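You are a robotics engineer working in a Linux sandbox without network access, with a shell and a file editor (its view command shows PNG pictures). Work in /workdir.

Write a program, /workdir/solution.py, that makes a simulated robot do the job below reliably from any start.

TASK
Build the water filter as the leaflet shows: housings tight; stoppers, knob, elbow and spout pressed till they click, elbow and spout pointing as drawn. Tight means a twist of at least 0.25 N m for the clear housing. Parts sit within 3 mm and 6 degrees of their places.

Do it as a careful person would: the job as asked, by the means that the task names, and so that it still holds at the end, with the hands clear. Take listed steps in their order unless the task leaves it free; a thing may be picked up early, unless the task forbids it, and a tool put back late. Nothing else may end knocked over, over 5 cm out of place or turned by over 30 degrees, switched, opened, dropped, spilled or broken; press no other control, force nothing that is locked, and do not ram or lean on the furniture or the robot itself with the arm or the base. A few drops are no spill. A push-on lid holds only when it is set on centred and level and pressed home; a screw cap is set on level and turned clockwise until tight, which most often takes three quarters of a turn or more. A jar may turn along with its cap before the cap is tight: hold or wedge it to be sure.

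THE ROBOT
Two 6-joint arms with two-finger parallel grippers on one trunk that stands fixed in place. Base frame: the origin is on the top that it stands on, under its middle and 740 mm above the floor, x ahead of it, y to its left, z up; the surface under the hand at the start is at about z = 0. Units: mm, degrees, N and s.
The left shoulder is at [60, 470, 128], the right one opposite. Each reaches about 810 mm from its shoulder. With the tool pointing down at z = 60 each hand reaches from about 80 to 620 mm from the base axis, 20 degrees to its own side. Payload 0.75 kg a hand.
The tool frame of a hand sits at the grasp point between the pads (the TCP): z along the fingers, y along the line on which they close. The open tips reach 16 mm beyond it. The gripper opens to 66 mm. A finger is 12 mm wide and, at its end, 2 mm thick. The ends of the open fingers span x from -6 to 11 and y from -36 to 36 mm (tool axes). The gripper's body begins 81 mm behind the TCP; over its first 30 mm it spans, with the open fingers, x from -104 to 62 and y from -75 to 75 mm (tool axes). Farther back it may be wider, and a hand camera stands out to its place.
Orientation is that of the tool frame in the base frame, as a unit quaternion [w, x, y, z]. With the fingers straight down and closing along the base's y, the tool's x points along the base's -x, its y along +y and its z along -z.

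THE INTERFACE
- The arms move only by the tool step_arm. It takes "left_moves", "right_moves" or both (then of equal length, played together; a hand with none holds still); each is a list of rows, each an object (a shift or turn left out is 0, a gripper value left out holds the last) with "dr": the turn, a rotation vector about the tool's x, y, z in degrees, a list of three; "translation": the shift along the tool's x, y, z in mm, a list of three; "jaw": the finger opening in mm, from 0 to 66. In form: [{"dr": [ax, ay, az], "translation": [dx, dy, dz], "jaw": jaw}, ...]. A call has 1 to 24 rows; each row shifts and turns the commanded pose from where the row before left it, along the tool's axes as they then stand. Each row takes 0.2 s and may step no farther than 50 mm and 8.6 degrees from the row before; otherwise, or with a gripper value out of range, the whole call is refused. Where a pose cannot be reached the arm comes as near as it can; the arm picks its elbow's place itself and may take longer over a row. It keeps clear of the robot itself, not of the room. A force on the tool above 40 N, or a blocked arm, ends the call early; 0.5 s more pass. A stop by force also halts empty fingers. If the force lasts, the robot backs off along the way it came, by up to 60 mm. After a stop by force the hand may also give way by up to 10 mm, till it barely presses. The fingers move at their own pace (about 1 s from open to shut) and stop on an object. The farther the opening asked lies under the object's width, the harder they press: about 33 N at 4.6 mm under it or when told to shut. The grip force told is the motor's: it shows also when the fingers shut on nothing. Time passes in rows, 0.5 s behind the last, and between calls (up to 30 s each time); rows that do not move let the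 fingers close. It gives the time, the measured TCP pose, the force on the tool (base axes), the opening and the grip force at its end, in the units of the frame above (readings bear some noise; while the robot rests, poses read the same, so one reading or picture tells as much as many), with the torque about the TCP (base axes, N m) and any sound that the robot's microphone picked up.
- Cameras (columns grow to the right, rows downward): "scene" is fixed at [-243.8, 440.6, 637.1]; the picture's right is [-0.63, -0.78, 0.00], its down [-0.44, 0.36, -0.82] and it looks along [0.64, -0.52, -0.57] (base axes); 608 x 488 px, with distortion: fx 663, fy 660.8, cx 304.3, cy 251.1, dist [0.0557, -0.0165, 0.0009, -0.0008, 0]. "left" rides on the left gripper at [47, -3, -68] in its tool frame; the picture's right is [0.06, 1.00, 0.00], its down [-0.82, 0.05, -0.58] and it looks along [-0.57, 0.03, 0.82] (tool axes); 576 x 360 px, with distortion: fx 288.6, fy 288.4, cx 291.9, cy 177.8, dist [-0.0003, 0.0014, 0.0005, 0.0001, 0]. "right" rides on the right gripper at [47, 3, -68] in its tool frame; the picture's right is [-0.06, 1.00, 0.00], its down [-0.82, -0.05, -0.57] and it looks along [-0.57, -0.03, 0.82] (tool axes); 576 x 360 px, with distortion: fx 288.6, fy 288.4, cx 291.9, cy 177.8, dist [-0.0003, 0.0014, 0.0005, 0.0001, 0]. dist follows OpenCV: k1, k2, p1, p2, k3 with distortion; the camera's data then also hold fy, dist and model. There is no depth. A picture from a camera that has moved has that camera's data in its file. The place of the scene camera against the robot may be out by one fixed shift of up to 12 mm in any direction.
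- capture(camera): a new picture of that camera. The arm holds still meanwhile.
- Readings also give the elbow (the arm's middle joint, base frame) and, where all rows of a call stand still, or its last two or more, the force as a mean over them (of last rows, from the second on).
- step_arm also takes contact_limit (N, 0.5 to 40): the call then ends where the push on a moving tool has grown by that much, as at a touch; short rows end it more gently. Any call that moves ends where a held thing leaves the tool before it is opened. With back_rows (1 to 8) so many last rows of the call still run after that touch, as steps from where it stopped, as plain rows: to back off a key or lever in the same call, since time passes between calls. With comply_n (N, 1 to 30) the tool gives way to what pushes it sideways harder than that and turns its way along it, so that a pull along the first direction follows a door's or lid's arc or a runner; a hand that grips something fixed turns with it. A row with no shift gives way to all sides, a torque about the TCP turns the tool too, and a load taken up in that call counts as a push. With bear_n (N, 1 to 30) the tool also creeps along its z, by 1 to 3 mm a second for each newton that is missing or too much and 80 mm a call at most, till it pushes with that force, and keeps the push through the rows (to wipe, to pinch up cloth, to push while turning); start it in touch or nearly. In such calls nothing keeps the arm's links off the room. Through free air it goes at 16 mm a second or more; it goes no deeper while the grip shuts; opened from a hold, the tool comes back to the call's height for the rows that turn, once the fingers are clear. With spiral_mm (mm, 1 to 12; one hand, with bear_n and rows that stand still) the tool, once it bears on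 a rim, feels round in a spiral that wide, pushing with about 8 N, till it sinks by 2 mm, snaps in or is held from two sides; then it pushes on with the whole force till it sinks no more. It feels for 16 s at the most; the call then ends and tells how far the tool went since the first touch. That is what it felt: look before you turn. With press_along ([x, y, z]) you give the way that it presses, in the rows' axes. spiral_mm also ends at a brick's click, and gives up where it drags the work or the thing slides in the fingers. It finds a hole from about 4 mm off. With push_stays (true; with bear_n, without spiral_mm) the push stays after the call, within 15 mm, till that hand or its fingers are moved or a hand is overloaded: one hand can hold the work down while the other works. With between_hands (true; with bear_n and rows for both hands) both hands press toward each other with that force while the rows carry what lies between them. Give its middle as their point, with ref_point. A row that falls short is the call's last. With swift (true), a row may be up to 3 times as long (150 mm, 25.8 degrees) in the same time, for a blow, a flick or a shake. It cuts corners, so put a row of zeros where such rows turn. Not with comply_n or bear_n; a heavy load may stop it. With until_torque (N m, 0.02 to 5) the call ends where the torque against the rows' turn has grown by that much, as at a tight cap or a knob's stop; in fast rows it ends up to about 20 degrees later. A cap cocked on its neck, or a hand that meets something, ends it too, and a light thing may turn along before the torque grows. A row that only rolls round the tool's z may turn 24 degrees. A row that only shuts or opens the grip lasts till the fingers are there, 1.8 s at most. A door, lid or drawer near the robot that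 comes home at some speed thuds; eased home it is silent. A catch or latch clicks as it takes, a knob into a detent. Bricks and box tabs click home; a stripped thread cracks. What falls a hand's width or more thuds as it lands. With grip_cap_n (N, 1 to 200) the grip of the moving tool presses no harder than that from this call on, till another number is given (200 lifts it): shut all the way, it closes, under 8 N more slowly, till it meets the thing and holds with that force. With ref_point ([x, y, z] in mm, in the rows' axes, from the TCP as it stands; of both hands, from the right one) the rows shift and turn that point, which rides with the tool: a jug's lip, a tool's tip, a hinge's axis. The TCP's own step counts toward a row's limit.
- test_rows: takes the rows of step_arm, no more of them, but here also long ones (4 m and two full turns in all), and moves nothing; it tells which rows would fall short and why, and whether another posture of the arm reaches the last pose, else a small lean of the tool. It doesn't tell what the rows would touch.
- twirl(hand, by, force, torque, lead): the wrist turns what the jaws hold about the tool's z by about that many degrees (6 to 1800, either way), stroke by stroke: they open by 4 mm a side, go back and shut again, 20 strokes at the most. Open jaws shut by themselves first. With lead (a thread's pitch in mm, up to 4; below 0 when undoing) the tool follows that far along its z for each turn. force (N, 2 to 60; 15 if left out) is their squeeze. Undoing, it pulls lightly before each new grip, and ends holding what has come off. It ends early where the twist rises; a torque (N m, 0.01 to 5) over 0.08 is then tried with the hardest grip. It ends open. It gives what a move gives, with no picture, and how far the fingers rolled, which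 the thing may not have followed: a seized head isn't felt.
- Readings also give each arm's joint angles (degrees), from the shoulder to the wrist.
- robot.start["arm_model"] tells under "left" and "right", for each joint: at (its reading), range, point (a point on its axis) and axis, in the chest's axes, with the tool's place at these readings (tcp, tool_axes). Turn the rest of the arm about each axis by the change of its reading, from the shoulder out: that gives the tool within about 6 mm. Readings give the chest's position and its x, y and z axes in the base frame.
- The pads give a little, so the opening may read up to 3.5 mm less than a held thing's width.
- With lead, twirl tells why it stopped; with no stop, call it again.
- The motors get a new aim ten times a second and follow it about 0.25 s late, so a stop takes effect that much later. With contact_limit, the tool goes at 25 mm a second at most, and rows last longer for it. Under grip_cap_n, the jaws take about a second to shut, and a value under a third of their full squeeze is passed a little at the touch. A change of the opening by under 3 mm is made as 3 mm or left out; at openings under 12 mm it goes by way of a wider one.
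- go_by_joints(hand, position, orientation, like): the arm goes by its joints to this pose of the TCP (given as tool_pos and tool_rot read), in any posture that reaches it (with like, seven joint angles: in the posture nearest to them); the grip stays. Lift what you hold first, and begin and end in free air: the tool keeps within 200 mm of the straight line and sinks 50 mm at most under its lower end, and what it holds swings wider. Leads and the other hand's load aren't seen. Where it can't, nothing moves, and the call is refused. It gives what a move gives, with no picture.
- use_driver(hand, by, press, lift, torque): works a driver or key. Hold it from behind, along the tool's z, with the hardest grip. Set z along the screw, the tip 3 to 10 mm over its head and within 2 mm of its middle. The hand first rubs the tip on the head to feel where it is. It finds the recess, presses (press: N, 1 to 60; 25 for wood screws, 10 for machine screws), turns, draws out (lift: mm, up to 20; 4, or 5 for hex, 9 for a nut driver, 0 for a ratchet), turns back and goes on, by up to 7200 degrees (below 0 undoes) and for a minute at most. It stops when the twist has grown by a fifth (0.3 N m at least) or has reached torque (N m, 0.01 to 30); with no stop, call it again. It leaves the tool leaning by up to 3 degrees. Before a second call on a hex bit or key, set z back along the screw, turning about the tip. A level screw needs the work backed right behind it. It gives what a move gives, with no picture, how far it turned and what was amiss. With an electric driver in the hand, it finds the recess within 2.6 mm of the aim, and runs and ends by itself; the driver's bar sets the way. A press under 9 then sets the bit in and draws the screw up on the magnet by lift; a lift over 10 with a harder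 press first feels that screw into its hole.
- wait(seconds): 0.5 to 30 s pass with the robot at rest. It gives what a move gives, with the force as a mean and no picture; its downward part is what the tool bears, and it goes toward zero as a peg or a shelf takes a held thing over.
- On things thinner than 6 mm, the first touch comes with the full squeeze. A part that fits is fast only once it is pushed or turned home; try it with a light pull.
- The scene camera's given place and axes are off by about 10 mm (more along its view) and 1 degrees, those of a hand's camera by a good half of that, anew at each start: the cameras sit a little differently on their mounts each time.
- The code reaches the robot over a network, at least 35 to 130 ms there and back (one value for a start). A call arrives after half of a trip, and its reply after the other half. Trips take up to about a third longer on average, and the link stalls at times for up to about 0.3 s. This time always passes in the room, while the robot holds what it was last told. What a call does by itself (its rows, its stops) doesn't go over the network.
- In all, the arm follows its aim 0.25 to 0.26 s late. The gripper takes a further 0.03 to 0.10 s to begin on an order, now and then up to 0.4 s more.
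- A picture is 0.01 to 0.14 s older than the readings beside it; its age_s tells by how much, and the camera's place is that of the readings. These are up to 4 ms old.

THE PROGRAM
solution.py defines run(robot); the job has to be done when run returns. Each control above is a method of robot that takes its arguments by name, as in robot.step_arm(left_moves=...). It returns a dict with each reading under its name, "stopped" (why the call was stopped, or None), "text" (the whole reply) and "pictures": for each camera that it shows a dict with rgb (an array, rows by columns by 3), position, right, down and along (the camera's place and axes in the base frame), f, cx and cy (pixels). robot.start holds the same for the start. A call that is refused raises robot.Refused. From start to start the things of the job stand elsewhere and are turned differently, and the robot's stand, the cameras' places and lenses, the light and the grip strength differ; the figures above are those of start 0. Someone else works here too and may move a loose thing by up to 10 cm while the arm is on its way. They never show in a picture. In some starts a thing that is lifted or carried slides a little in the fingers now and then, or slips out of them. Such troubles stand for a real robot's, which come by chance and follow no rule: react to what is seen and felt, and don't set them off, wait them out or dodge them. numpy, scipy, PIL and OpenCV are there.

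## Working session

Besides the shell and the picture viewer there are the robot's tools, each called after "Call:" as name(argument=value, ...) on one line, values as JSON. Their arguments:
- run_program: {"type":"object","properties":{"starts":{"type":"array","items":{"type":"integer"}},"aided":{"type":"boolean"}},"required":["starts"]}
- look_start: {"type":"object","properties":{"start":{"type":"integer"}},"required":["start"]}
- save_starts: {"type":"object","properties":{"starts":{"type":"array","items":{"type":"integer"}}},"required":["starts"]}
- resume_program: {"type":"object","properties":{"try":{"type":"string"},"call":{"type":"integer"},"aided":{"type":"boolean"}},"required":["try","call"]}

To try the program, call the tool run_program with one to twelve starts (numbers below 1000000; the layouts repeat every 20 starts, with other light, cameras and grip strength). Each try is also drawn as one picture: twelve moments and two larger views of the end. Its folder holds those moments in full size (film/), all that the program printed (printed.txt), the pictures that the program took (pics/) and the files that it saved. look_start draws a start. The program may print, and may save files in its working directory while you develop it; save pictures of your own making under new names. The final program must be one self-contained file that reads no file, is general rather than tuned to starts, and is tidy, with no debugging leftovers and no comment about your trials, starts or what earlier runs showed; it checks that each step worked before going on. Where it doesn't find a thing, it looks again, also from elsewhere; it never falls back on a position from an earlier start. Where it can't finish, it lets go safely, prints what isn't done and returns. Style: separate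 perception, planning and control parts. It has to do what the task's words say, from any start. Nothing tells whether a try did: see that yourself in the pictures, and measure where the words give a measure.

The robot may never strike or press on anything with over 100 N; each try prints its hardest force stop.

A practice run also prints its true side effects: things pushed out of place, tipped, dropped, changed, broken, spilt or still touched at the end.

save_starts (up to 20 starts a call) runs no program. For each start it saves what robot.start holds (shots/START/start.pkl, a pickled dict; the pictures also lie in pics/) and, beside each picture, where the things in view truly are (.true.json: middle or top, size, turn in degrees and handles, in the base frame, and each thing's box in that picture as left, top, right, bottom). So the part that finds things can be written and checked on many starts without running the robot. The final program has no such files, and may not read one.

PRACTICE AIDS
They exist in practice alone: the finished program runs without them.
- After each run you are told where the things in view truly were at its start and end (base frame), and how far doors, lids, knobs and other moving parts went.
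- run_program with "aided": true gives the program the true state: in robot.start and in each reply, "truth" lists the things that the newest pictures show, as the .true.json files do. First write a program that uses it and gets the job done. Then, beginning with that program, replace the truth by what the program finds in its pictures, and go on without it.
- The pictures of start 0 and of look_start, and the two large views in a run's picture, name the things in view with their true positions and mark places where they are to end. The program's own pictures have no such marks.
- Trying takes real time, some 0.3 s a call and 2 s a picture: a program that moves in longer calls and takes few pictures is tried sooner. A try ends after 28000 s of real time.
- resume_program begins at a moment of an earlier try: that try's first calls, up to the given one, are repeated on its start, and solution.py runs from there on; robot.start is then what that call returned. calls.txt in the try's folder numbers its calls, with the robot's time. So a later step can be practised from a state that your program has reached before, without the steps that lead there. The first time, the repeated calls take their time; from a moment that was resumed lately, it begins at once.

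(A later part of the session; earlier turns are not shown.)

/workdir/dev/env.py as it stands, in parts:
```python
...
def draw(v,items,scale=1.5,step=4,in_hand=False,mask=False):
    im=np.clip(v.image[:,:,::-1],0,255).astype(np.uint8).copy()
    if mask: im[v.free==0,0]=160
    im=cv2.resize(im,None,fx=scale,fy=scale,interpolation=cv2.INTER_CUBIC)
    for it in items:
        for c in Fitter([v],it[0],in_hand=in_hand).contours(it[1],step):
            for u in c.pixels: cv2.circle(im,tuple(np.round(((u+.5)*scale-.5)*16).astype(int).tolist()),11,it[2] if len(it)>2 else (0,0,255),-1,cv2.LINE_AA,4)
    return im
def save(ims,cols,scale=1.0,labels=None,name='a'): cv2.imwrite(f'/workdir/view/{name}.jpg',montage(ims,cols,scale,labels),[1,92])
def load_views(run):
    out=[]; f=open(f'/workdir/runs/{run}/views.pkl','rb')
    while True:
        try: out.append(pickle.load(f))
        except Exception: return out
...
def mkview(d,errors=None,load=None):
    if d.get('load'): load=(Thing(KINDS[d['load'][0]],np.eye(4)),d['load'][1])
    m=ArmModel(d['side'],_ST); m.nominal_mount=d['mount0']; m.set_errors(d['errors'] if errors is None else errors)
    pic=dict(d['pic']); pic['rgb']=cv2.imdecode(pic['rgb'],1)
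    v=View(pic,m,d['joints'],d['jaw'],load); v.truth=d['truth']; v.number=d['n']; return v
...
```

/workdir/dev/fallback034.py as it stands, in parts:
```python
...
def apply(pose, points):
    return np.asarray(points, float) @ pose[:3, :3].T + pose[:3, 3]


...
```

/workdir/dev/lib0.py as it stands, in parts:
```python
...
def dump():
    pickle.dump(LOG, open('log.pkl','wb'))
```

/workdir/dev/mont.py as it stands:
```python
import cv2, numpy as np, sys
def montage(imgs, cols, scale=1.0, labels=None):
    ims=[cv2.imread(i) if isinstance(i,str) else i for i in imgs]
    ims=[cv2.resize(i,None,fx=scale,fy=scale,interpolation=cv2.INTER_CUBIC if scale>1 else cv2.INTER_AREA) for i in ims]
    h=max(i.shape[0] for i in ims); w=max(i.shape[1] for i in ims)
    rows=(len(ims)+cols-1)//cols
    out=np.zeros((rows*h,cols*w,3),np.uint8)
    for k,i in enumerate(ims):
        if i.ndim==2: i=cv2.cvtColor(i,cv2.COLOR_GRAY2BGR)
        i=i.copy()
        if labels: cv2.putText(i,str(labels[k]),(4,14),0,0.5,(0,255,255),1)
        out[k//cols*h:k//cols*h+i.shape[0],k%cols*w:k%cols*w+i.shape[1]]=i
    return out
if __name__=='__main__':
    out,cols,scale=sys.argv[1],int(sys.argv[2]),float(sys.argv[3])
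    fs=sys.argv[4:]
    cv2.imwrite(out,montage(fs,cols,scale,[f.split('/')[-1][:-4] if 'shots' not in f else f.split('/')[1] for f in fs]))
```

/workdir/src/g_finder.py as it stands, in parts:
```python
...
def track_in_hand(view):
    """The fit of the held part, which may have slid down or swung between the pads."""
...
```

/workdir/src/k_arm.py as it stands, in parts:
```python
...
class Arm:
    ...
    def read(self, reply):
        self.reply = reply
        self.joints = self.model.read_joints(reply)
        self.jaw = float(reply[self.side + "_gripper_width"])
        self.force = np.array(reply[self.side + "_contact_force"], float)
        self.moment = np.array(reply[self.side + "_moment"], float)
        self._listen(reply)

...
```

Call:
run_program(starts=[121,122,123,125,126,129,131,132], aided=true)

```text
start 121: the program ran to its end; ended at 1368 s after 838 calls; force stops 0; side effects: none; picture: runs/042_start121/film.png
truly, at the start (base frame, mm): filter base middle [269.0, -112.0, 33.0], turned 153.0 degrees; seal ring middle [259.0, 275.0, 14.0], turned -90.0 degrees; sediment cartridge middle [435.0, 106.0, 49.0], turned -90.0 degrees; seal ring middle [258.0, 191.0, 14.0], turned -90.0 degrees; carbon cartridge middle [436.0, 274.0, 49.0], turned -90.0 degrees; seal ring middle [258.0, 107.0, 14.0], turned -90.0 degrees; ceramic cartridge middle [435.0, 190.0, 49.0], turned -90.0 degrees; drip catcher middle [258.0, -471.0, 14.0], turned -170.0 degrees; green stopper middle [356.0, 275.0, 13.0], turned -90.0 degrees; clear housing middle [443.0, -363.0, 72.0], turned -90.0 degrees; green stopper middle [375.0, 224.0, 13.0], turned 143.0 degrees; clear housing middle [443.0, -447.0, 72.0], turned -90.0 degrees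; green stopper middle [341.0, 146.0, 13.0], turned 38.0 degrees; clear housing middle [442.0, -531.0, 72.0], turned -90.0 degrees; inlet elbow middle [379.0, -332.0, 14.0], turned -55.0 degrees; valve knob middle [294.0, -376.0, 13.0], turned -105.0 degrees
truly, at the end (base frame, mm): filter base middle [268.0, -113.0, 33.0], turned 153.0 degrees; seal ring middle [169.0, -100.0, 35.0], turned 66.0 degrees; sediment cartridge middle [337.0, -186.0, 94.0], turned -103.0 degrees; seal ring middle [252.0, -143.0, 35.0], turned 47.0 degrees; carbon cartridge middle [252.0, -144.0, 94.0], turned -141.0 degrees; ceramic cartridge middle [168.0, -99.0, 94.0], turned 163.0 degrees; drip catcher middle [261.0, -60.0, 42.0], turned 154.0 degrees; clear housing middle [337.0, -187.0, 105.0], turned 107.0 degrees; green stopper middle [252.0, -144.0, 140.0], turned -34.0 degrees; clear housing middle [168.0, -100.0, 105.0], turned -13.0 degrees; clear housing middle [252.0, -143.0, 105.0], turned 73.0 degrees; inlet elbow middle [401.0, -132.0, 52.0], turned 153.0 degrees; valve knob middle [334.0, -98.0, 46.0], turned 11.0 degrees; spout middle [219.0, -42.0, 110.0], turned 148.0 degrees; parts tray middle [343.0, -447.0, 12.0], turned -90.0 degrees; red towel middle [448.0, 541.0, 23.0], its own corners [[488.0, 570.0, 6.0], [494.0, 658.0, 15.0], [461.0, 527.0, 56.0], [370.0, 423.0, 1.0]], 20% lying open

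start 122: the program ran to its end; ended at 1402 s after 864 calls; force stops 0; side effects: none; picture: runs/042_start122/film.png
truly, at the start (base frame, mm): filter base middle [378.0, -106.0, 33.0], turned 3.0 degrees; seal ring middle [303.0, 331.0, 14.0], turned -87.0 degrees; sediment cartridge middle [488.0, 172.0, 49.0], turned -87.0 degrees; seal ring middle [307.0, 247.0, 14.0], turned -87.0 degrees; carbon cartridge middle [480.0, 340.0, 49.0], turned -87.0 degrees; seal ring middle [311.0, 163.0, 14.0], turned -87.0 degrees; ceramic cartridge middle [484.0, 256.0, 49.0], turned -87.0 degrees; drip catcher middle [309.0, -410.0, 14.0], turned -17.0 degrees; green stopper middle [400.0, 336.0, 13.0], turned -87.0 degrees; clear housing middle [496.0, -316.0, 72.0], turned -90.0 degrees; green stopper middle [320.0, 98.0, 12.0], turned -175.0 degrees; clear housing middle [496.0, -400.0, 72.0], turned -90.0 degrees; green stopper middle [428.0, 227.0, 13.0], turned -122.0 degrees; clear housing middle [496.0, -484.0, 72.0], turned -90.0 degrees; inlet elbow middle [423.0, -283.0, 14.0], turned -17.0 degrees; valve knob middle [313.0, -325.0, 13.0], turned -90.0 degrees
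truly, at the end (base frame, mm): filter base middle [377.0, -107.0, 33.0], turned 2.0 degrees; seal ring middle [375.0, -72.0, 35.0], turned 80.0 degrees; sediment cartridge middle [281.0, -76.0, 94.0], turned -160.0 degrees; seal ring middle [281.0, -75.0, 35.0], turned 50.0 degrees; carbon cartridge middle [376.0, -72.0, 94.0], turned -145.0 degrees; seal ring middle [470.0, -69.0, 35.0], turned -61.0 degrees; ceramic cartridge middle [470.0, -69.0, 94.0], turned 123.0 degrees; drip catcher middle [408.0, -149.0, 42.0], turned -178.0 degrees; green stopper middle [376.0, -72.0, 140.0], turned 95.0 degrees; clear housing middle [376.0, -73.0, 105.0], turned -138.0 degrees; green stopper middle [470.0, -69.0, 140.0], turned -145.0 degrees; clear housing middle [471.0, -70.0, 105.0], turned -168.0 degrees; clear housing middle [281.0, -76.0, 105.0], turned -110.0 degrees; inlet elbow middle [252.0, -155.0, 52.0], turned 2.0 degrees; valve knob middle [326.0, -152.0, 46.0], turned 107.0 degrees; spout middle [454.0, -148.0, 110.0], turned 1.0 degrees

start 123: the program ran to its end; ended at 1499 s after 895 calls; force stops 0; side effects: none; picture: runs/042_start123/film.png
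truly, at the start (base frame, mm): filter base middle [353.0, -4.0, 33.0], turned 169.0 degrees; seal ring middle [309.0, 391.0, 14.0], turned -90.0 degrees; sediment cartridge middle [485.0, 222.0, 49.0], turned -90.0 degrees; seal ring middle [309.0, 307.0, 14.0], turned -90.0 degrees; carbon cartridge middle [486.0, 390.0, 49.0], turned -90.0 degrees; seal ring middle [308.0, 223.0, 14.0], turned -90.0 degrees; ceramic cartridge middle [486.0, 306.0, 49.0], turned -90.0 degrees; drip catcher middle [323.0, -356.0, 14.0], turned 152.0 degrees; green stopper middle [406.0, 390.0, 13.0], turned -90.0 degrees; clear housing middle [493.0, -261.0, 72.0], turned -90.0 degrees; green stopper middle [415.0, 151.0, 9.0], turned -179.0 degrees; clear housing middle [494.0, -345.0, 72.0], turned -90.0 degrees; green stopper middle [384.0, 335.0, 13.0], turned 139.0 degrees; clear housing middle [494.0, -429.0, 72.0], turned -90.0 degrees; inlet elbow middle [415.0, -293.0, 12.0], turned -52.0 degrees; valve knob middle [352.0, -278.0, 13.0], turned 77.0 degrees
truly, at the end (base frame, mm): filter base middle [352.0, -6.0, 33.0], turned 169.0 degrees; seal ring middle [252.0, -20.0, 35.0], turned 19.0 degrees; sediment cartridge middle [439.0, -57.0, 94.0], turned -131.0 degrees; seal ring middle [346.0, -40.0, 35.0], turned 48.0 degrees; carbon cartridge middle [345.0, -39.0, 94.0], turned -131.0 degrees; seal ring middle [438.0, -59.0, 35.0], turned 79.0 degrees; ceramic cartridge middle [253.0, -21.0, 94.0], turned -132.0 degrees; drip catcher middle [331.0, 44.0, 42.0], turned 169.0 degrees; clear housing middle [252.0, -21.0, 105.0], turned -30.0 degrees; clear housing middle [439.0, -58.0, 105.0], turned 60.0 degrees; clear housing middle [345.0, -39.0, 105.0], turned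 16.0 degrees; inlet elbow middle [485.0, 13.0, 52.0], turned 170.0 degrees; valve knob middle [412.0, 27.0, 46.0], turned -8.0 degrees; spout middle [285.0, 49.0, 110.0], turned 164.0 degrees; parts tray middle [395.0, -345.0, 12.0], turned -90.0 degrees; parts tray middle [391.0, 306.0, 6.0], turned -90.0 degrees

start 125: the program ran to its end; ended at 1405 s after 821 calls; force stops 0; side effects: none; picture: runs/042_start125/film.png
truly, at the start (base frame, mm): filter base middle [309.0, -66.0, 33.0], turned 5.0 degrees; seal ring middle [316.0, 324.0, 14.0], turned -90.0 degrees; sediment cartridge middle [493.0, 156.0, 49.0], turned -90.0 degrees; seal ring middle [316.0, 240.0, 14.0], turned -90.0 degrees; carbon cartridge middle [493.0, 324.0, 49.0], turned -90.0 degrees; seal ring middle [316.0, 156.0, 14.0], turned -90.0 degrees; ceramic cartridge middle [493.0, 240.0, 49.0], turned -90.0 degrees; drip catcher middle [313.0, -455.0, 14.0], turned 139.0 degrees; green stopper middle [413.0, 324.0, 13.0], turned -90.0 degrees; clear housing middle [496.0, -316.0, 72.0], turned -90.0 degrees; green stopper middle [393.0, 91.0, 12.0], turned 176.0 degrees; clear housing middle [496.0, -400.0, 72.0], turned -90.0 degrees; green stopper middle [390.0, 198.0, 13.0], turned 164.0 degrees; clear housing middle [496.0, -484.0, 72.0], turned -90.0 degrees; inlet elbow middle [393.0, -321.0, 24.0], turned -90.0 degrees; valve knob middle [347.0, -333.0, 13.0], turned 7.0 degrees
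truly, at the end (base frame, mm): filter base middle [308.0, -67.0, 33.0], turned 5.0 degrees; seal ring middle [305.0, -33.0, 35.0], turned 80.0 degrees; sediment cartridge middle [210.0, -40.0, 94.0], turned -100.0 degrees; seal ring middle [210.0, -39.0, 35.0], turned 50.0 degrees; carbon cartridge middle [305.0, -33.0, 94.0], turned -115.0 degrees; seal ring middle [399.0, -26.0, 35.0], turned -85.0 degrees; ceramic cartridge middle [399.0, -25.0, 94.0], turned -130.0 degrees; drip catcher middle [341.0, -109.0, 42.0], turned 5.0 degrees; green stopper middle [305.0, -33.0, 140.0], turned 109.0 degrees; clear housing middle [305.0, -33.0, 105.0], turned -91.0 degrees; green stopper middle [399.0, -25.0, 140.0], turned 54.0 degrees; clear housing middle [400.0, -25.0, 105.0], turned -167.0 degrees; clear housing middle [210.0, -41.0, 105.0], turned -106.0 degrees; inlet elbow middle [185.0, -121.0, 52.0], turned 5.0 degrees; valve knob middle [259.0, -115.0, 46.0], turned 104.0 degrees; spout middle [387.0, -105.0, 110.0], turned 6.0 degrees

start 126: the program ran to its end; ended at 1356 s after 833 calls; force stops 0; side effects: none; picture: runs/042_start126/film.png
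truly, at the start (base frame, mm): filter base middle [282.0, -28.0, 33.0], turned 7.0 degrees; seal ring middle [266.0, 374.0, 14.0], turned -90.0 degrees; sediment cartridge middle [443.0, 206.0, 49.0], turned -90.0 degrees; seal ring middle [266.0, 290.0, 14.0], turned -90.0 degrees; carbon cartridge middle [443.0, 374.0, 49.0], turned -90.0 degrees; seal ring middle [266.0, 206.0, 14.0], turned -90.0 degrees; ceramic cartridge middle [443.0, 290.0, 49.0], turned -90.0 degrees; drip catcher middle [285.0, -413.0, 14.0], turned 144.0 degrees; green stopper middle [363.0, 374.0, 13.0], turned -90.0 degrees; clear housing middle [446.0, -266.0, 72.0], turned -90.0 degrees; green stopper middle [363.0, 290.0, 13.0], turned -90.0 degrees; clear housing middle [446.0, -350.0, 72.0], turned -90.0 degrees; green stopper middle [384.0, 225.0, 13.0], turned -143.0 degrees; clear housing middle [446.0, -434.0, 72.0], turned -90.0 degrees; inlet elbow middle [327.0, -292.0, 12.0], turned -113.0 degrees; valve knob middle [298.0, -249.0, 13.0], turned -155.0 degrees
truly, at the end (base frame, mm): filter base middle [281.0, -27.0, 33.0], turned 7.0 degrees; seal ring middle [370.0, 18.0, 34.0], turned 97.0 degrees; sediment cartridge middle [183.0, -4.0, 94.0], turned -114.0 degrees; seal ring middle [182.0, -4.0, 35.0], turned 51.0 degrees; carbon cartridge middle [277.0, 7.0, 94.0], turned 51.0 degrees; seal ring middle [276.0, 7.0, 35.0], turned 100.0 degrees; ceramic cartridge middle [372.0, 17.0, 94.0], turned -114.0 degrees; drip catcher middle [316.0, -68.0, 42.0], turned 7.0 degrees; clear housing middle [371.0, 17.0, 105.0], turned -59.0 degrees; clear housing middle [277.0, 7.0, 105.0], turned 172.0 degrees; clear housing middle [183.0, -4.0, 105.0], turned -135.0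 degrees; inlet elbow middle [160.0, -85.0, 52.0], turned 6.0 degrees; valve knob middle [234.0, -77.0, 46.0], turned 32.0 degrees; spout middle [362.0, -67.0, 110.0], turned 13.0 degrees; parts tray middle [347.0, -351.0, 12.0], turned -90.0 degrees; red towel middle [448.0, 641.0, 23.0], its own corners [[488.0, 670.0, 6.0], [494.0, 758.0, 15.0], [461.0, 627.0, 56.0], [370.0, 523.0, 1.0]], 20% lying open
The spout has clicked, but does not point as drawn.

start 129: the program ran to its end; ended at 1411 s after 875 calls; force stops 0; side effects: none; picture: runs/042_start129/film.png
truly, at the start (base frame, mm): filter base middle [326.0, -167.0, 33.0], turned -157.0 degrees; seal ring middle [316.0, 274.0, 14.0], turned -90.0 degrees; sediment cartridge middle [493.0, 106.0, 49.0], turned -90.0 degrees; seal ring middle [316.0, 190.0, 14.0], turned -90.0 degrees; carbon cartridge middle [493.0, 274.0, 49.0], turned -90.0 degrees; seal ring middle [316.0, 106.0, 14.0], turned -90.0 degrees; ceramic cartridge middle [493.0, 190.0, 49.0], turned -90.0 degrees; drip catcher middle [306.0, -509.0, 14.0], turned -130.0 degrees; green stopper middle [413.0, 274.0, 13.0], turned -90.0 degrees; clear housing middle [483.0, -360.0, 72.0], turned -88.0 degrees; green stopper middle [388.0, 72.0, 13.0], turned 80.0 degrees; clear housing middle [485.0, -444.0, 72.0], turned -88.0 degrees; green stopper middle [353.0, 42.0, 9.0], turned -103.0 degrees; clear housing middle [488.0, -528.0, 72.0], turned -88.0 degrees; inlet elbow middle [317.0, -423.0, 12.0], turned 150.0 degrees; valve knob middle [412.0, -365.0, 13.0], turned -83.0 degrees
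truly, at the end (base frame, mm): filter base middle [326.0, -168.0, 33.0], turned -157.0 degrees; seal ring middle [252.0, -237.0, 35.0], turned 158.0 degrees; sediment cartridge middle [426.0, -162.0, 94.0], turned -82.0 degrees; carbon cartridge middle [339.0, -199.0, 94.0], turned -67.0 degrees; seal ring middle [426.0, -161.0, 35.0], turned -53.0 degrees; ceramic cartridge middle [251.0, -236.0, 94.0], turned 143.0 degrees; drip catcher middle [280.0, -138.0, 42.0], turned -157.0 degrees; green stopper middle [251.0, -236.0, 140.0], turned -36.0 degrees; clear housing middle [339.0, -199.0, 105.0], turned -56.0 degrees; green stopper middle [339.0, -199.0, 140.0], turned 104.0 degrees; clear housing middle [251.0, -236.0, 105.0], turned 156.0 degrees; clear housing middle [426.0, -162.0, 105.0], turned -175.0 degrees; inlet elbow middle [425.0, -78.0, 52.0], turned -158.0 degrees; valve knob middle [356.0, -107.0, 46.0], turned -30.0 degrees; spout middle [237.0, -154.0, 110.0], turned -153.0 degrees; parts tray middle [383.0, -446.0, 12.0], turned -88.0 degrees

start 131: the program ran to its end; ended at 1253 s after 797 calls; force stops 0; side effects: none; picture: runs/042_start131/film.png
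truly, at the start (base frame, mm): filter base middle [293.0, 7.0, 33.0], turned 26.0 degrees; seal ring middle [266.0, 374.0, 14.0], turned -90.0 degrees; sediment cartridge middle [443.0, 206.0, 49.0], turned -90.0 degrees; seal ring middle [266.0, 290.0, 14.0], turned -90.0 degrees; carbon cartridge middle [443.0, 374.0, 49.0], turned -90.0 degrees; seal ring middle [266.0, 206.0, 14.0], turned -90.0 degrees; ceramic cartridge middle [443.0, 290.0, 49.0], turned -90.0 degrees; drip catcher middle [263.0, -390.0, 14.0], turned -90.0 degrees; green stopper middle [363.0, 374.0, 13.0], turned -90.0 degrees; clear housing middle [446.0, -266.0, 72.0], turned -90.0 degrees; green stopper middle [334.0, 327.0, 13.0], turned 64.0 degrees; clear housing middle [446.0, -350.0, 72.0], turned -90.0 degrees; green stopper middle [331.0, 231.0, 13.0], turned -13.0 degrees; clear housing middle [446.0, -434.0, 72.0], turned -90.0 degrees; inlet elbow middle [353.0, -245.0, 12.0], turned 6.0 degrees; valve knob middle [298.0, -312.0, 13.0], turned 121.0 degrees
truly, at the end (base frame, mm): filter base middle [291.0, 6.0, 33.0], turned 26.0 degrees; seal ring middle [363.0, 78.0, 35.0], turned 27.0 degrees; sediment cartridge middle [191.0, -4.0, 94.0], turned -125.0 degrees; seal ring middle [192.0, -3.0, 35.0], turned -13.0 degrees; carbon cartridge middle [276.0, 37.0, 94.0], turned 131.0 degrees; seal ring middle [276.0, 38.0, 34.0], turned -37.0 degrees; ceramic cartridge middle [362.0, 78.0, 94.0], turned 117.0 degrees; drip catcher middle [337.0, -21.0, 42.0], turned -154.0 degrees; clear housing middle [277.0, 37.0, 105.0], turned -37.0 degrees; clear housing middle [191.0, -4.0, 105.0], turned 52.0 degrees; clear housing middle [362.0, 78.0, 105.0], turned 35.0 degrees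; inlet elbow middle [196.0, -88.0, 52.0], turned 25.0 degrees; valve knob middle [264.0, -56.0, 46.0], turned -159.0 degrees; spout middle [378.0, 1.0, 110.0], turned 24.0 degrees; parts tray middle [347.0, -350.0, 12.0], turned -91.0 degrees; parts tray middle [348.0, 290.0, 6.0], turned -90.0 degrees

start 132: the program ran to its end; ended at 1284 s after 799 calls; force stops 0; side effects: none; picture: runs/042_start132/film.png
truly, at the start (base frame, mm): filter base middle [294.0, -51.0, 33.0], turned 171.0 degrees; seal ring middle [261.0, 313.0, 14.0], turned -89.0 degrees; sediment cartridge middle [441.0, 149.0, 49.0], turned -89.0 degrees; seal ring middle [263.0, 229.0, 14.0], turned -89.0 degrees; carbon cartridge middle [438.0, 317.0, 49.0], turned -89.0 degrees; seal ring middle [265.0, 145.0, 14.0], turned -89.0 degrees; ceramic cartridge middle [440.0, 233.0, 49.0], turned -89.0 degrees; drip catcher middle [294.0, -450.0, 14.0], turned 178.0 degrees; green stopper middle [358.0, 315.0, 13.0], turned -89.0 degrees; clear housing middle [446.0, -316.0, 72.0], turned -90.0 degrees; green stopper middle [321.0, 130.0, 13.0], turned -132.0 degrees; clear housing middle [446.0, -400.0, 72.0], turned -90.0 degrees; green stopper middle [388.0, 112.0, 13.0], turned -64.0 degrees; clear housing middle [446.0, -484.0, 72.0], turned -90.0 degrees; inlet elbow middle [366.0, -329.0, 12.0], turned 77.0 degrees; valve knob middle [255.0, -384.0, 13.0], turned 126.0 degrees
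truly, at the end (base frame, mm): filter base middle [294.0, -52.0, 33.0], turned 171.0 degrees; seal ring middle [194.0, -70.0, 35.0], turned 66.0 degrees; sediment cartridge middle [382.0, -101.0, 94.0], turned 172.0 degrees; seal ring middle [288.0, -86.0, 35.0], turned 72.0 degrees; carbon cartridge middle [288.0, -86.0, 94.0], turned -144.0 degrees; seal ring middle [382.0, -102.0, 35.0], turned 80.0 degrees; ceramic cartridge middle [194.0, -71.0, 94.0], turned -143.0 degrees; drip catcher middle [271.0, -3.0, 42.0], turned 171.0 degrees; clear housing middle [382.0, -101.0, 105.0], turned 81.0 degrees; green stopper middle [382.0, -101.0, 140.0], turned -110.0 degrees; clear housing middle [288.0, -86.0, 105.0], turned -87.0 degrees; green stopper middle [194.0, -71.0, 140.0], turned -161.0 degrees; clear housing middle [194.0, -71.0, 105.0], turned -14.0 degrees; inlet elbow middle [425.0, -29.0, 52.0], turned 170.0 degrees; valve knob middle [352.0, -17.0, 46.0], turned -150.0 degrees; spout middle [226.0, 3.0, 110.0], turned 170.0 degrees
```

```bash
cd /workdir; for s in 121 122 123 125 126 129 131 132; do echo "== $s"; grep "FAILURE\|BLOCKED" runs/042_start$s/log.txt | cut -c1-150;  awk '/put spout/{f=1} f' runs/042_start$s/log.txt | grep -v "find\|socket\|POKE\|END\|<<" | cut -c1-150; done
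```

```text
== 121
[795]   put spout [224.4 -39.7 108.2] y153 t0 UNSURE TRUE [223. -42. 109.] y151.0 t3
[803] EXAMINE True spout [226.9 -42.2 107.9] y152 t3 
[810] EXAMINE True spout [227.3 -42.9 108.4] y152 t3 TRUE [223. -42. 109.] y151.0 t3
[810] STANCE press spout [227.3 -42.9 108.4] y152 t3 askew 1.51 left w12 lean20 cost0.2
[815]   track v91 q1.26 n311 [-0.1  0.5 -0.4] [-0.5  0.3  0. ]
[824]   grip jaw 12.3 0.1 off [-0.2  0.1 -0.9] TRUE [223. -43. 109.] y150.0 t4
[825]   bear 12.0 [183.2 -15.1  32.1] f [ 0.3 -2.2 12.5]
[829]   track v92 q1.03 n344 [-0.4  1.2 -1. ] [ 0.5 -2.  -0.8]
[829]   put spout [227.6 -41.9 108. ] y152 t3 UNSURE TRUE [219. -42. 110.] y148.0 t0
[837] EXAMINE True spout [222.3 -41.8 108.7] y149 t0 TRUE [219. -42. 110.] y148.0 t0
== 122
[217]   lower BLOCKED [-0.4  2.  13.5] f [ 3.2 -3.3  5.5]
[710]   lower BLOCKED [ 1.9  0.8 14.7] f [ 0.1  0.9 10.7]
[822]   put spout [ 455.8 -147.3  108.8] y2 t0 UNSURE 
[830] EXAMINE True spout [ 453.2 -146.5  107.9] y3 t3 
[838] EXAMINE True spout [ 453.4 -146.1  108.1] y3 t3 
[838] STANCE press spout [ 453.4 -146.1  108.1] y3 t3 askew 0.59 right w12 lean-20 cost0.3
[844]   track v103 q1.16 n263 [-0.3 -4.2 -0.3] [-1.4  0.3 -0.3]
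[848]   grip jaw 12.3 1.0 off [-0.5 -0.   1.3] 
[849]   bear 12.0 [ 500.  -151.3   34.7] f [ 2.  -0.2 14.8]
[850]   bear 17.0 [ 500.4 -152.9   34. ] f [ 3.6  1.2 20.1]
[851]   bear 22.0 [ 501.6 -152.9   33. ] f [ 0.   0.4 19.8]
[855]   track v104 q1.04 n190 [0.3 0.  0.1] [-0.1  0.5  1.1]
[855]   put spout [ 454.3 -149.   108.4] y3 t3 sure 
[863] EXAMINE True spout [ 456.1 -145.8  108.1] y1 t0 
== 123
[852]   put spout [287.1  49.6 108. ] y169 t0 UNSURE 
[860] EXAMINE True spout [290.3  47.2 107.3] y166 t3 
[867] EXAMINE True spout [291.   48.3 107.3] y166 t3 
[867] STANCE press spout [291.   48.3 107.3] y166 t3 askew 2.44 left w12 lean20 cost0.2
[871]   track v102 q1.23 n400 [-0.1 -0.9  0.4] [ 0.2 -0.2 -0.2]
[880]   grip jaw 11.9 0.9 off [ 0.5  0.1 -0.1] 
[881]   bear 12.0 [244.2  59.4  35.3] f [ 1.6 -3.5 11.5]
[882]   bear 17.0 [242.9  60.3  33.5] f [-0.8  1.5 12. ]
[886]   track v103 q1.07 n424 [-0.5  1.3 -1.4] [ 1.  -1.9  0.8]
[886]   put spout [290.7  47.  107.8] y166 t3 UNSURE 
[894] EXAMINE True spout [286.   47.2 107.6] y164 t0 
== 125
[747] FAILURE Failure('the spout has moved') ['_click', 'steer', '__enter__', '_hand_at', '_grip']
[727]   put spout [ 388.8 -103.3  108.8] y5 t0 UNSURE 
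[735] EXAMINE True spout [ 386.3 -107.8  108.1] y11 t4 
[743] EXAMINE True spout [ 385.8 -107.4  107.5] y11 t4 
[743] STANCE steer spout [ 385.8 -107.4  107.5] y11 t4 askew 5.46 right w9 lean30 cost0.1
[747]   track v89 q0.92 n103 [ 0.5 -5.   0.1] [ 1.1  0.2 -5. ]
[747] FAILURE Failure('the spout has moved') ['_click', 'steer', '__enter__', '_hand_at', '_grip']
[756] EXAMINE True base [309.7 -66.1  33.5] y-175 t0 TRUE [308. -66.  33.] y5.0 t0
[764] EXAMINE True spout [ 386.1 -107.7  107.9] y11 t3 
[771] EXAMINE True right tray [ 401.5 -399.3    6.5] y-179 t0 
[777] EXAMINE True spout [ 386.  -107.4  107.4] y11 t4 
[777] STANCE steer spout [ 386.  -107.4  107.4] y11 t4 askew 5.61 right w9 lean-30 cost0.1
[781]   track v102 q1.17 n209 [-0.3 -0.6  0.2] [-0.4 -0.1  0.8]
[785]   grip jaw 8.4 33.0 off [ 0.3 -0.2  0.6] TRUE [ 384. -109.  109.] y11.0 t3
[789]   track v103 q1.11 n185 [-1.3 -1.1  0.3] [-0.2 -0.2  1.9]
[789]   put spout [ 388.1 -104.8  110.5] y7 t0 sure TRUE [ 384. -105.  109.] y6.0 t3
[797] EXAMINE True spout [ 385.5 -104.4  107.3] y7 t4 
[797] STANCE press spout [ 385.5 -104.4  107.3] y7 t4 askew 1.07 right w12 lean20 cost0.3
[802]   track v107 q1.03 n296 [-1.1 -0.1 -0.4] [-0.1  0.3  0. ]
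[806]   grip jaw 11.9 1.7 off [ 0.5  0.  -1. ] 
[807]   bear 12.0 [431.9 -98.8  34.8] f [ 3.1  2.7 14.4]
[808]   bear 17.0 [433.2 -99.9  33.2] f [ 4.7  4.2 17.5]
[812]   track v108 q1.07 n302 [ 0.  -1.9 -3.2] [-2.6  2.4  2.4]
[812]   put spout [ 384.9 -104.4  107.2] y7 t3 UNSURE 
[820] EXAMINE True spout [ 388.4 -105.4  108.7] y7 t1 
== 126
[631]   lower BLOCKED [-1.2 -0.5  4.7] f [3.3 4.  7.6]
[792]   put spout [355.2 -61.7 108.8] y6 t0 UNSURE 
[800] EXAMINE True spout [352.5 -63.3 106.6] y9 t4 TRUE [358. -65. 109.] y9.0 t3
[808] EXAMINE True spout [352.8 -63.3 106.7] y8 t4 TRUE [358. -65. 109.] y9.0 t3
[808] STANCE press spout [352.8 -63.3 106.7] y8 t4 askew 2.0 right w12 lean20 cost0.3
[813]   track v91 q1.12 n317 [-1.1  0.1  0.3] [-0.4  0.3 -0. ]
[817]   grip jaw 13.0 3.6 off [ 0.4 -0.1  1.1] TRUE [359. -64. 110.] y11.0 t3
[818]   bear 12.0 [398.7 -56.2  34.9] f [-1.6 -2.2 12.8]
[819]   bear 17.0 [399.6 -58.2  34.2] f [-1.  -1.7 18.6]
[820]   bear 22.0 [400.5 -57.8  32.8] f [ 2.3  2.5 20.4]
[824]   track v92 q1.05 n287 [ 0.3 -0.8 -2.5] [-1.5  2.3  0.7]
[824]   put spout [352.1 -62.7 107.3] y8 t3 UNSURE TRUE [362. -67. 110.] y13.0 t0
[832] EXAMINE True spout [355.8 -66.1 107.8] y13 t0 TRUE [362. -67. 110.] y13.0 t0
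== 129
[714]   lower BLOCKED [ 1.  -0.3 14.6] f [-1.4 -0.3  9.7]
[724]   lower BLOCKED [ 0.9 -0.4 13.4] f [-4.  -0.1 12.3]
[835]   put spout [ 239.2 -157.5  108.3] y-157 t0 UNSURE 
[843] EXAMINE True spout [ 242.2 -155.6  108.5] y-157 t4 
[850] EXAMINE True spout [ 242.3 -156.3  108.2] y-157 t4 
[850] STANCE press spout [ 242.3 -156.3  108.2] y-157 t4 askew 0.41 right w12 lean20 cost0.3
[854]   track v103 q1.16 n329 [ 1.4  0.5 -0.8] [ 0.2 -0.7  0.4]
[858]   grip jaw 13.4 5.5 off [-0.6  0.2  0.8] 
[859]   bear 12.0 [ 199.7 -174.6   36.3] f [ 0.7  2.2 14.3]
[860]   bear 17.0 [ 199.6 -173.8   35.9] f [ 0.5  3.  21.1]
[861]   bear 22.0 [ 197.7 -174.3   35.2] f [-0.2 -1.1 24.2]
[865]   track v104 q1.19 n322 [ 2.2 -0.2 -3.8] [ 1.2 -4.   0.2]
[865]   put spout [ 242.7 -155.8  108. ] y-157 t3 UNSURE 
[873] EXAMINE True spout [ 237.1 -153.4  109.5] y-153 t0 
== 131
[753]   put spout [376.5  -3.9 108. ] y26 t0 UNSURE 
[761] EXAMINE True spout [372.7  -4.  106. ] y25 t3 
[769] EXAMINE True spout [372.3  -4.1 106.6] y26 t3 
[769] STANCE press spout [372.3  -4.1 106.6] y26 t3 askew 0.56 right w12 lean-30 cost1.0
[774]   track v98 q1.32 n347 [ 0.2 -1.3 -0.4] [-0.6  0.   0. ]
[783]   grip jaw 12.2 1.4 off [0.7 0.  0.1] 
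[784]   bear 12.0 [415.   13.8  32.5] f [ 2.   2.5 13. ]
[785]   bear 17.0 [416.7  13.8  31.7] f [-5.8 -3.  14.4]
[789]   track v99 q1.20 n306 [ 1.1 -2.5 -0.8] [-1.5  2.8 -2.9]
[789]   put spout [372.6  -4.7 106.4] y26 t3 UNSURE 
[796] EXAMINE True spout [375.9  -2.4 107.3] y24 t0 
== 132
[755]   put spout [220.9   2.8 107.6] y171 t0 UNSURE 
[764] EXAMINE True spout [225.    3.6 107.3] y171 t4 TRUE [230.   3. 109.] y171.0 t3
[770] EXAMINE True spout [224.8   3.8 107.8] y171 t4 TRUE [230.   3. 109.] y171.0 t3
[770] STANCE press spout [224.8   3.8 107.8] y171 t4 askew 0.3 left w12 lean20 cost0.2
[774]   track v92 q1.16 n336 [ 0.7 -0.7 -0.5] [-0.1 -0.5  0.8]
[782]   grip jaw 11.9 0.1 off [-0.8  0.1 -0.2] TRUE [229.   2. 109.] y171.0 t3
[783]   bear 12.0 [175.6  12.7  34.5] f [-1.2  1.7 10.6]
[784]   bear 17.0 [175.8  12.9  34. ] f [ 1.  -4.3 19.7]
[785]   bear 22.0 [174.5  13.1  32.3] f [ 0.2 -6.1 19.5]
[789]   track v93 q1.10 n352 [-0.6  1.3 -1. ] [ 1.6 -1.6 -0.2]
[789]   put spout [225.    3.8 107.6] y172 t3 UNSURE TRUE [226.   3. 110.] y170.0 t0
[798] EXAMINE True spout [220.9   3.5 108.9] y171 t1 TRUE [226.   3. 110.] y170.0 t0
```

```bash
cd /workdir && cat > /tmp/t2.py <<'E'
exec(open('/workdir/dev/env.py').read())
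ims=[];L=[];S=[]
for r in sorted(glob.glob('/workdir/runs/04[02]_*')):
    r=r.split('/')[-1]; D=load_views(r)
    d=[d for d in D if d['load'] and d['load'][0]=='spout' and d['tag']=='_aim'][-1]
    S.append((r,D[d['n']-3:]))
    v=mkview(d); f=track_in_hand(v); ims.append(draw(v,[(SPOUT.solids,f.pose)],0.75,8,True))
    P=d['load'][1]; L.append(f"{r[9:]} nozzle {np.round(apply(P,(88,0,90)))}")
pickle.dump(S,open('/tmp/sp.pkl','wb'))
save(ims,4,1,L)
E
python3 /tmp/t2.py
```

```text
(no output)
```

View /workdir/view/a.jpg

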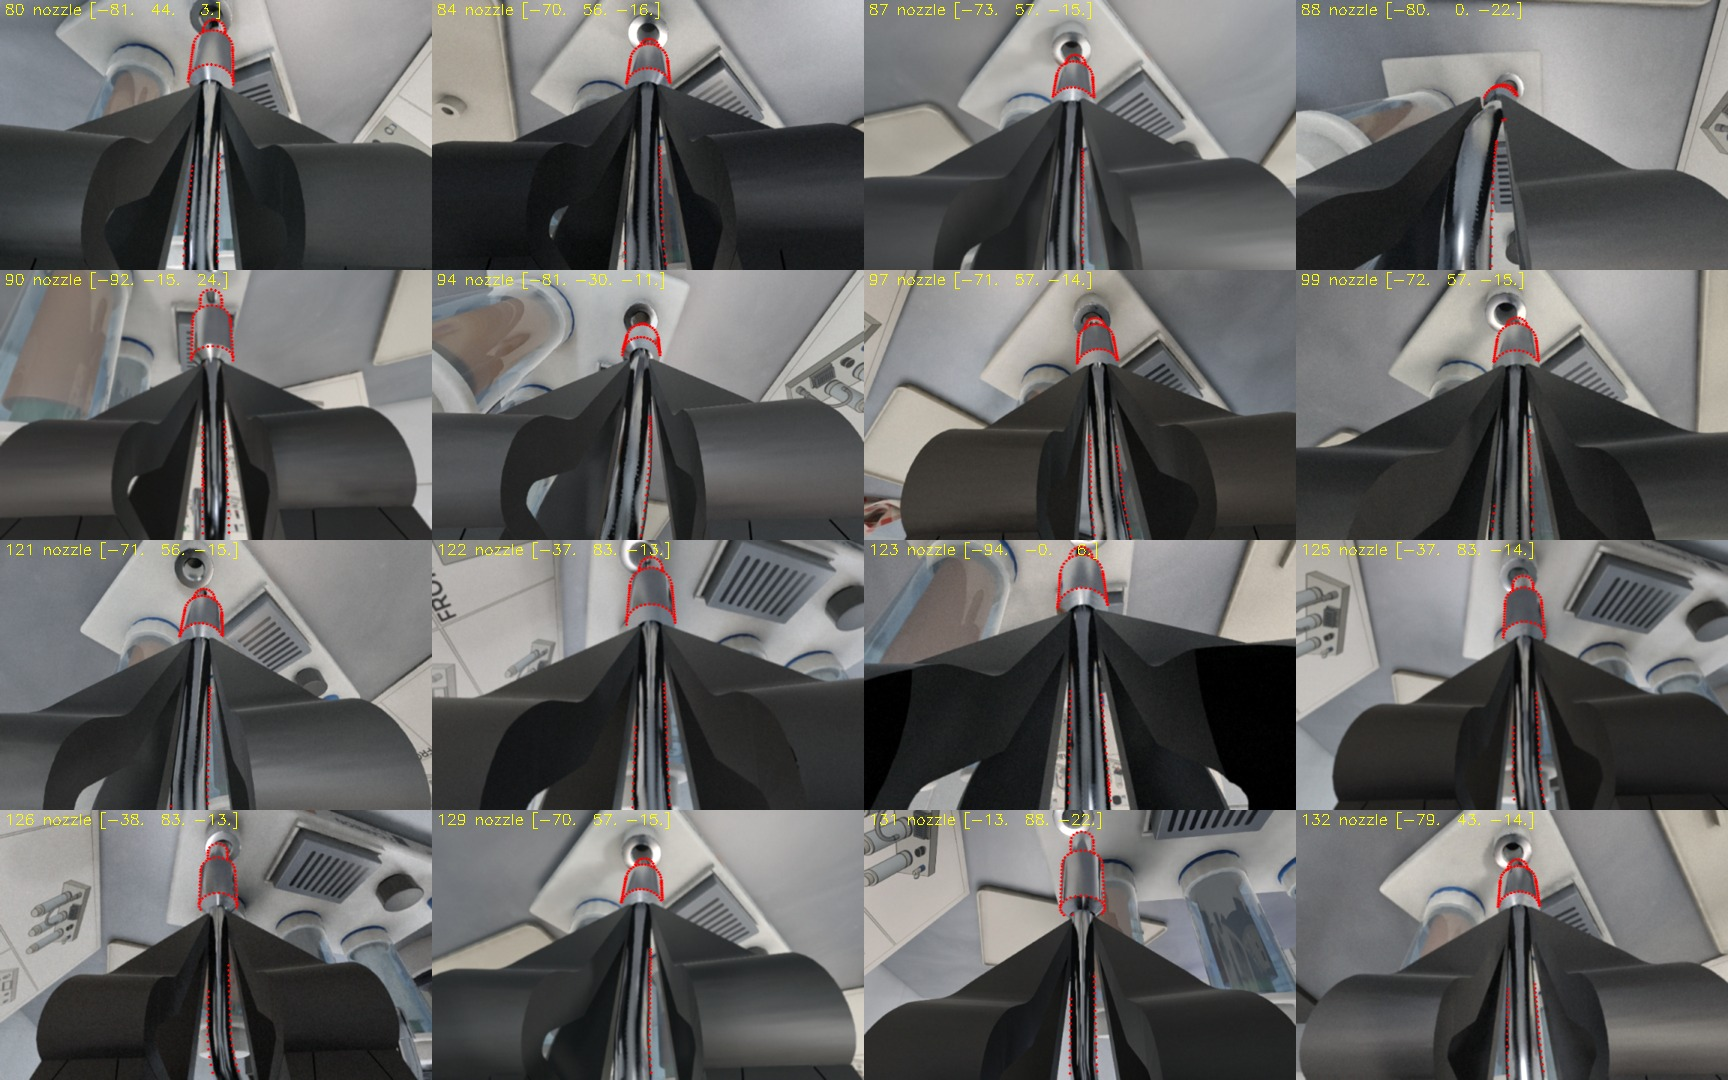

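```bash
cd /workdir; sed -n 1,100p src/d_kinematics.py; grep -n "class \|def " src/b_shapes.py; sed -n '/^class Cylinder/,/def outline/p' src/b_shapes.py
```

```text
# =============================================================================
# Kinematics: where a hand truly is for given joint readings, and the reverse.
# =============================================================================

JOINT_AXES = (2, 1, 1, 2, 1, 2)
JOINT_SHIFTS = np.array([(0, 0, 0), (0, 0, 0), (60, 0, 300), (0, 0, 200), (0, 0, 100), (0, 0, 199.7)])
REAL_JOINTS = [0, 1, 3, 4, 5, 6]


def chain(root, joints):
    """The poses of the six links (the last is the tool) for one or many rows of joint angles."""
    joints = np.radians(joints)
    poses = []
    for k, axis in enumerate(JOINT_AXES):
        link = np.tile(shift(*JOINT_SHIFTS[k]), joints.shape[:-1] + (1, 1))
        i, j = (axis + 1) % 3, (axis + 2) % 3
        link[..., i, i] = link[..., j, j] = np.cos(joints[..., k])
        link[..., j, i] = np.sin(joints[..., k])
        link[..., i, j] = -link[..., j, i]
        poses.append((poses[-1] if poses else root) @ link)
    return poses


def solve_chain(root, tools):
    """Joint angles (elbow up, wrist bent down) for tool poses; not a number where out of reach."""
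    tools = inverse(root) @ tools
    upper, fore, hand = length(JOINT_SHIFTS[2]), JOINT_SHIFTS[3:5, 2].sum(), JOINT_SHIFTS[5, 2]
    crank = np.arctan2(JOINT_SHIFTS[2, 0], JOINT_SHIFTS[2, 2])
    wrist = tools[..., :3, 3] - hand * tools[..., :3, 2]
    span = length(wrist)
    span = np.where((span < upper + fore) & (span > 50), span, np.nan)
    waist = np.arctan2(wrist[..., 1], wrist[..., 0])
    shoulder = (np.arctan2(length(wrist[..., :2]), wrist[..., 2]) - crank
                - np.arccos((upper ** 2 + span ** 2 - fore ** 2) / (2 * upper * span)))
    elbow = np.pi + crank - np.arccos((upper ** 2 + fore ** 2 - span ** 2) / (2 * upper * fore))
    zero = np.zeros_like(waist)
    forearm = chain(np.eye(4), np.degrees(np.stack([waist, shoulder, elbow, zero, zero, zero], -1)))[2]
    rest = np.swapaxes(forearm[..., :3, :3], -1, -2) @ tools[..., :3, :3]
    return np.degrees(np.stack([waist, shoulder, elbow, np.arctan2(rest[..., 1, 2], rest[..., 0, 2]),
                                np.arccos(np.clip(rest[..., 2, 2], -1, 1)),
                                np.arctan2(rest[..., 2, 1], -rest[..., 2, 0])], -1))


class ArmModel:
    """One arm with its hand camera. Root, joint offsets and camera mount are found by calibration."""

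    def __init__(self, side, start):
        data = start["arm_model"][side]
        sense = np.sign(data["axis"][0][2])
        self.side = side
        self.signs = np.array([sense, 1, 1, sense, 1, sense])
        self.limits = np.sort(np.array(data["range"])[REAL_JOINTS] * self.signs[:, None], axis=1)
        self.nominal_root = shift(*np.round(np.add(start["chest position"], data["point"][1])))
        self.nominal_mount = inverse(self.read_tool(start)) @ given_camera_pose(start["pictures"][side])
        self.set_errors(np.zeros(18))

    def set_errors(self, errors):
        self.errors = errors
        self.root = self.nominal_root @ from_vector(errors[:6])
        self.offsets = errors[6:12]
        self.mount = self.nominal_mount @ from_vector(errors[12:])

    def read_tool(self, reply):
        pose = shift(*reply[self.side + "_tool_pos"])
        pose[:3, :3] = Rotation.from_quat(np.roll(reply[self.side + "_tool_rot"], -1)).as_matrix()
        return pose

    def read_joints(self, reply):
        """The joint readings, made finer by the reading of the tool's pose."""
        joints = np.array(reply[self.side + "_joint angles"])[REAL_JOINTS] * self.signs
        links = chain(self.nominal_root, joints)
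        weights = np.repeat([1 / 0.15, 1 / 0.05], 3)
        slope = joint_motions(links, links[-1]) * weights[:, None]
        miss = to_vector(inverse(links[-1]) @ self.read_tool(reply)) * weights
        return joints + np.linalg.solve(slope.T @ slope + np.eye(6) / 0.035 ** 2, slope.T @ miss)

    def links(self, joints):
        return chain(self.root, joints + self.offsets)

    def tool(self, joints):
        return self.links(joints)[-1]

    def nominal_tool(self, joints):
        """The tool's pose as the robot reads it and is told it."""
        return chain(self.nominal_root, joints)[-1]

    def joints_for(self, tools):
        return solve_chain(self.root, tools) - self.offsets


def joint_motions(links, frame):
    """Columns: the small motion, in this frame, that one degree of each joint gives the hand."""
    return np.column_stack([carry_motion(inverse(frame) @ link)[:, 3 + axis]
                            for link, axis in zip(links, JOINT_AXES)])


def given_camera_pose(picture):
    return from_axes(picture["right"], picture["down"], picture["along"], picture["position"])
7:class Cylinder:
15:    def __init__(self, a, b, radius, shows="abs", bore=0.0, is_open=False, soft=0.0, glossy=False, hides=True):
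24:    def _circle(self, middle, radius, spacing):
29:    def outline(self, eye, spacing):
51:    def _within(self, radius, start, rays):
59:    def blocks(self, eye, points, grow):
72:    def distance(self, points):
79:    def skin(self):
84:class Box:
87:    def __init__(self, low, high, shows="tfu", soft=0.0, hides=True):
91:    def outline(self, eye, spacing):
104:    def blocks(self, eye, points, grow):
110:    def distance(self, points):
114:    def skin(self):
118:class Pipe:
124:    def __init__(self, line, radius):
129:    def outline(self, eye, spacing):
138:    def blocks(self, eye, points, grow):
144:    def distance(self, points):
147:    def skin(self):
151:class Lines:
156:    def __init__(self, edges):
159:    def outline(self, eye, spacing):
162:    def distance(self, points):
165:    def skin(self):
169:def straight_piece(start, end, spacing):
176:def rounded(points, tangents, face, other_face, radius, eye):
185:def hidden_by(solids, eye, points, grow):
193:def outline_of(solids, eye, spacing):
201:def distance_to(solids, points):
class Cylinder:
    """A cylinder from end a to end b. It may show its rims ("a", "b") and its sides ("s").

    With a bore it is a tube; "A" and "B" are then the bore's rims. Only a tube that
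    is open can be seen through. A soft rim "b" is rounded and shows only against the background.
    A glossy side mirrors the background where the eye grazes it, and rim "a" does not show there.
    """

    def __init__(self, a, b, radius, shows="abs", bore=0.0, is_open=False, soft=0.0, glossy=False, hides=True):
        self.a, self.b = np.array(a, float), np.array(b, float)
        self.radius, self.bore, self.shows = radius, bore, shows
        self.is_open, self.soft, self.glossy, self.hides = is_open, soft, glossy, hides
        self.height = length(self.b - self.a)
        self.axis = (self.b - self.a) / self.height
        self.u = unit(np.cross(self.axis, np.eye(3)[np.argmin(np.abs(self.axis))]))
        self.v = np.cross(self.axis, self.u)

    def _circle(self, middle, radius, spacing):
        angles = np.linspace(0, 2 * np.pi, max(12, int(2 * np.pi * radius / spacing)), endpoint=False)
        cos, sin = np.cos(angles)[:, None], np.sin(angles)[:, None]
        return middle + radius * (cos * self.u + sin * self.v), cos * self.v - sin * self.u

    def outline(self, eye, spacing):
```

```bash
cd /workdir && for s in 121 122 123 125 126 129 131 132; do grep "ROLL" runs/042_start$s/log.txt | awk '{printf "%s ",$4}'; grep "MOVE elbow" runs/042_start$s/log.txt | tail -1 | grep -o " w[0-9]* lean[-0-9]*"; done
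```

```text
0.34 0.37  w18 lean-20
0.07 0.05 0.18 0.13  w18 lean-25
0.1 0.04 0.21 0.42  w35 lean-30
0.02 -0.17 -0.28 -0.56 0.03 -0.14  w35 lean-10
0.39 0.2 0.24  w18 lean-20
-0.01 -0.03 -0.05 -0.07  w35 lean-10
0.1 0.15 0.15 0.08 0.06 0.04  w18 lean-20
-0.6 -0.58  w18 lean-35
```

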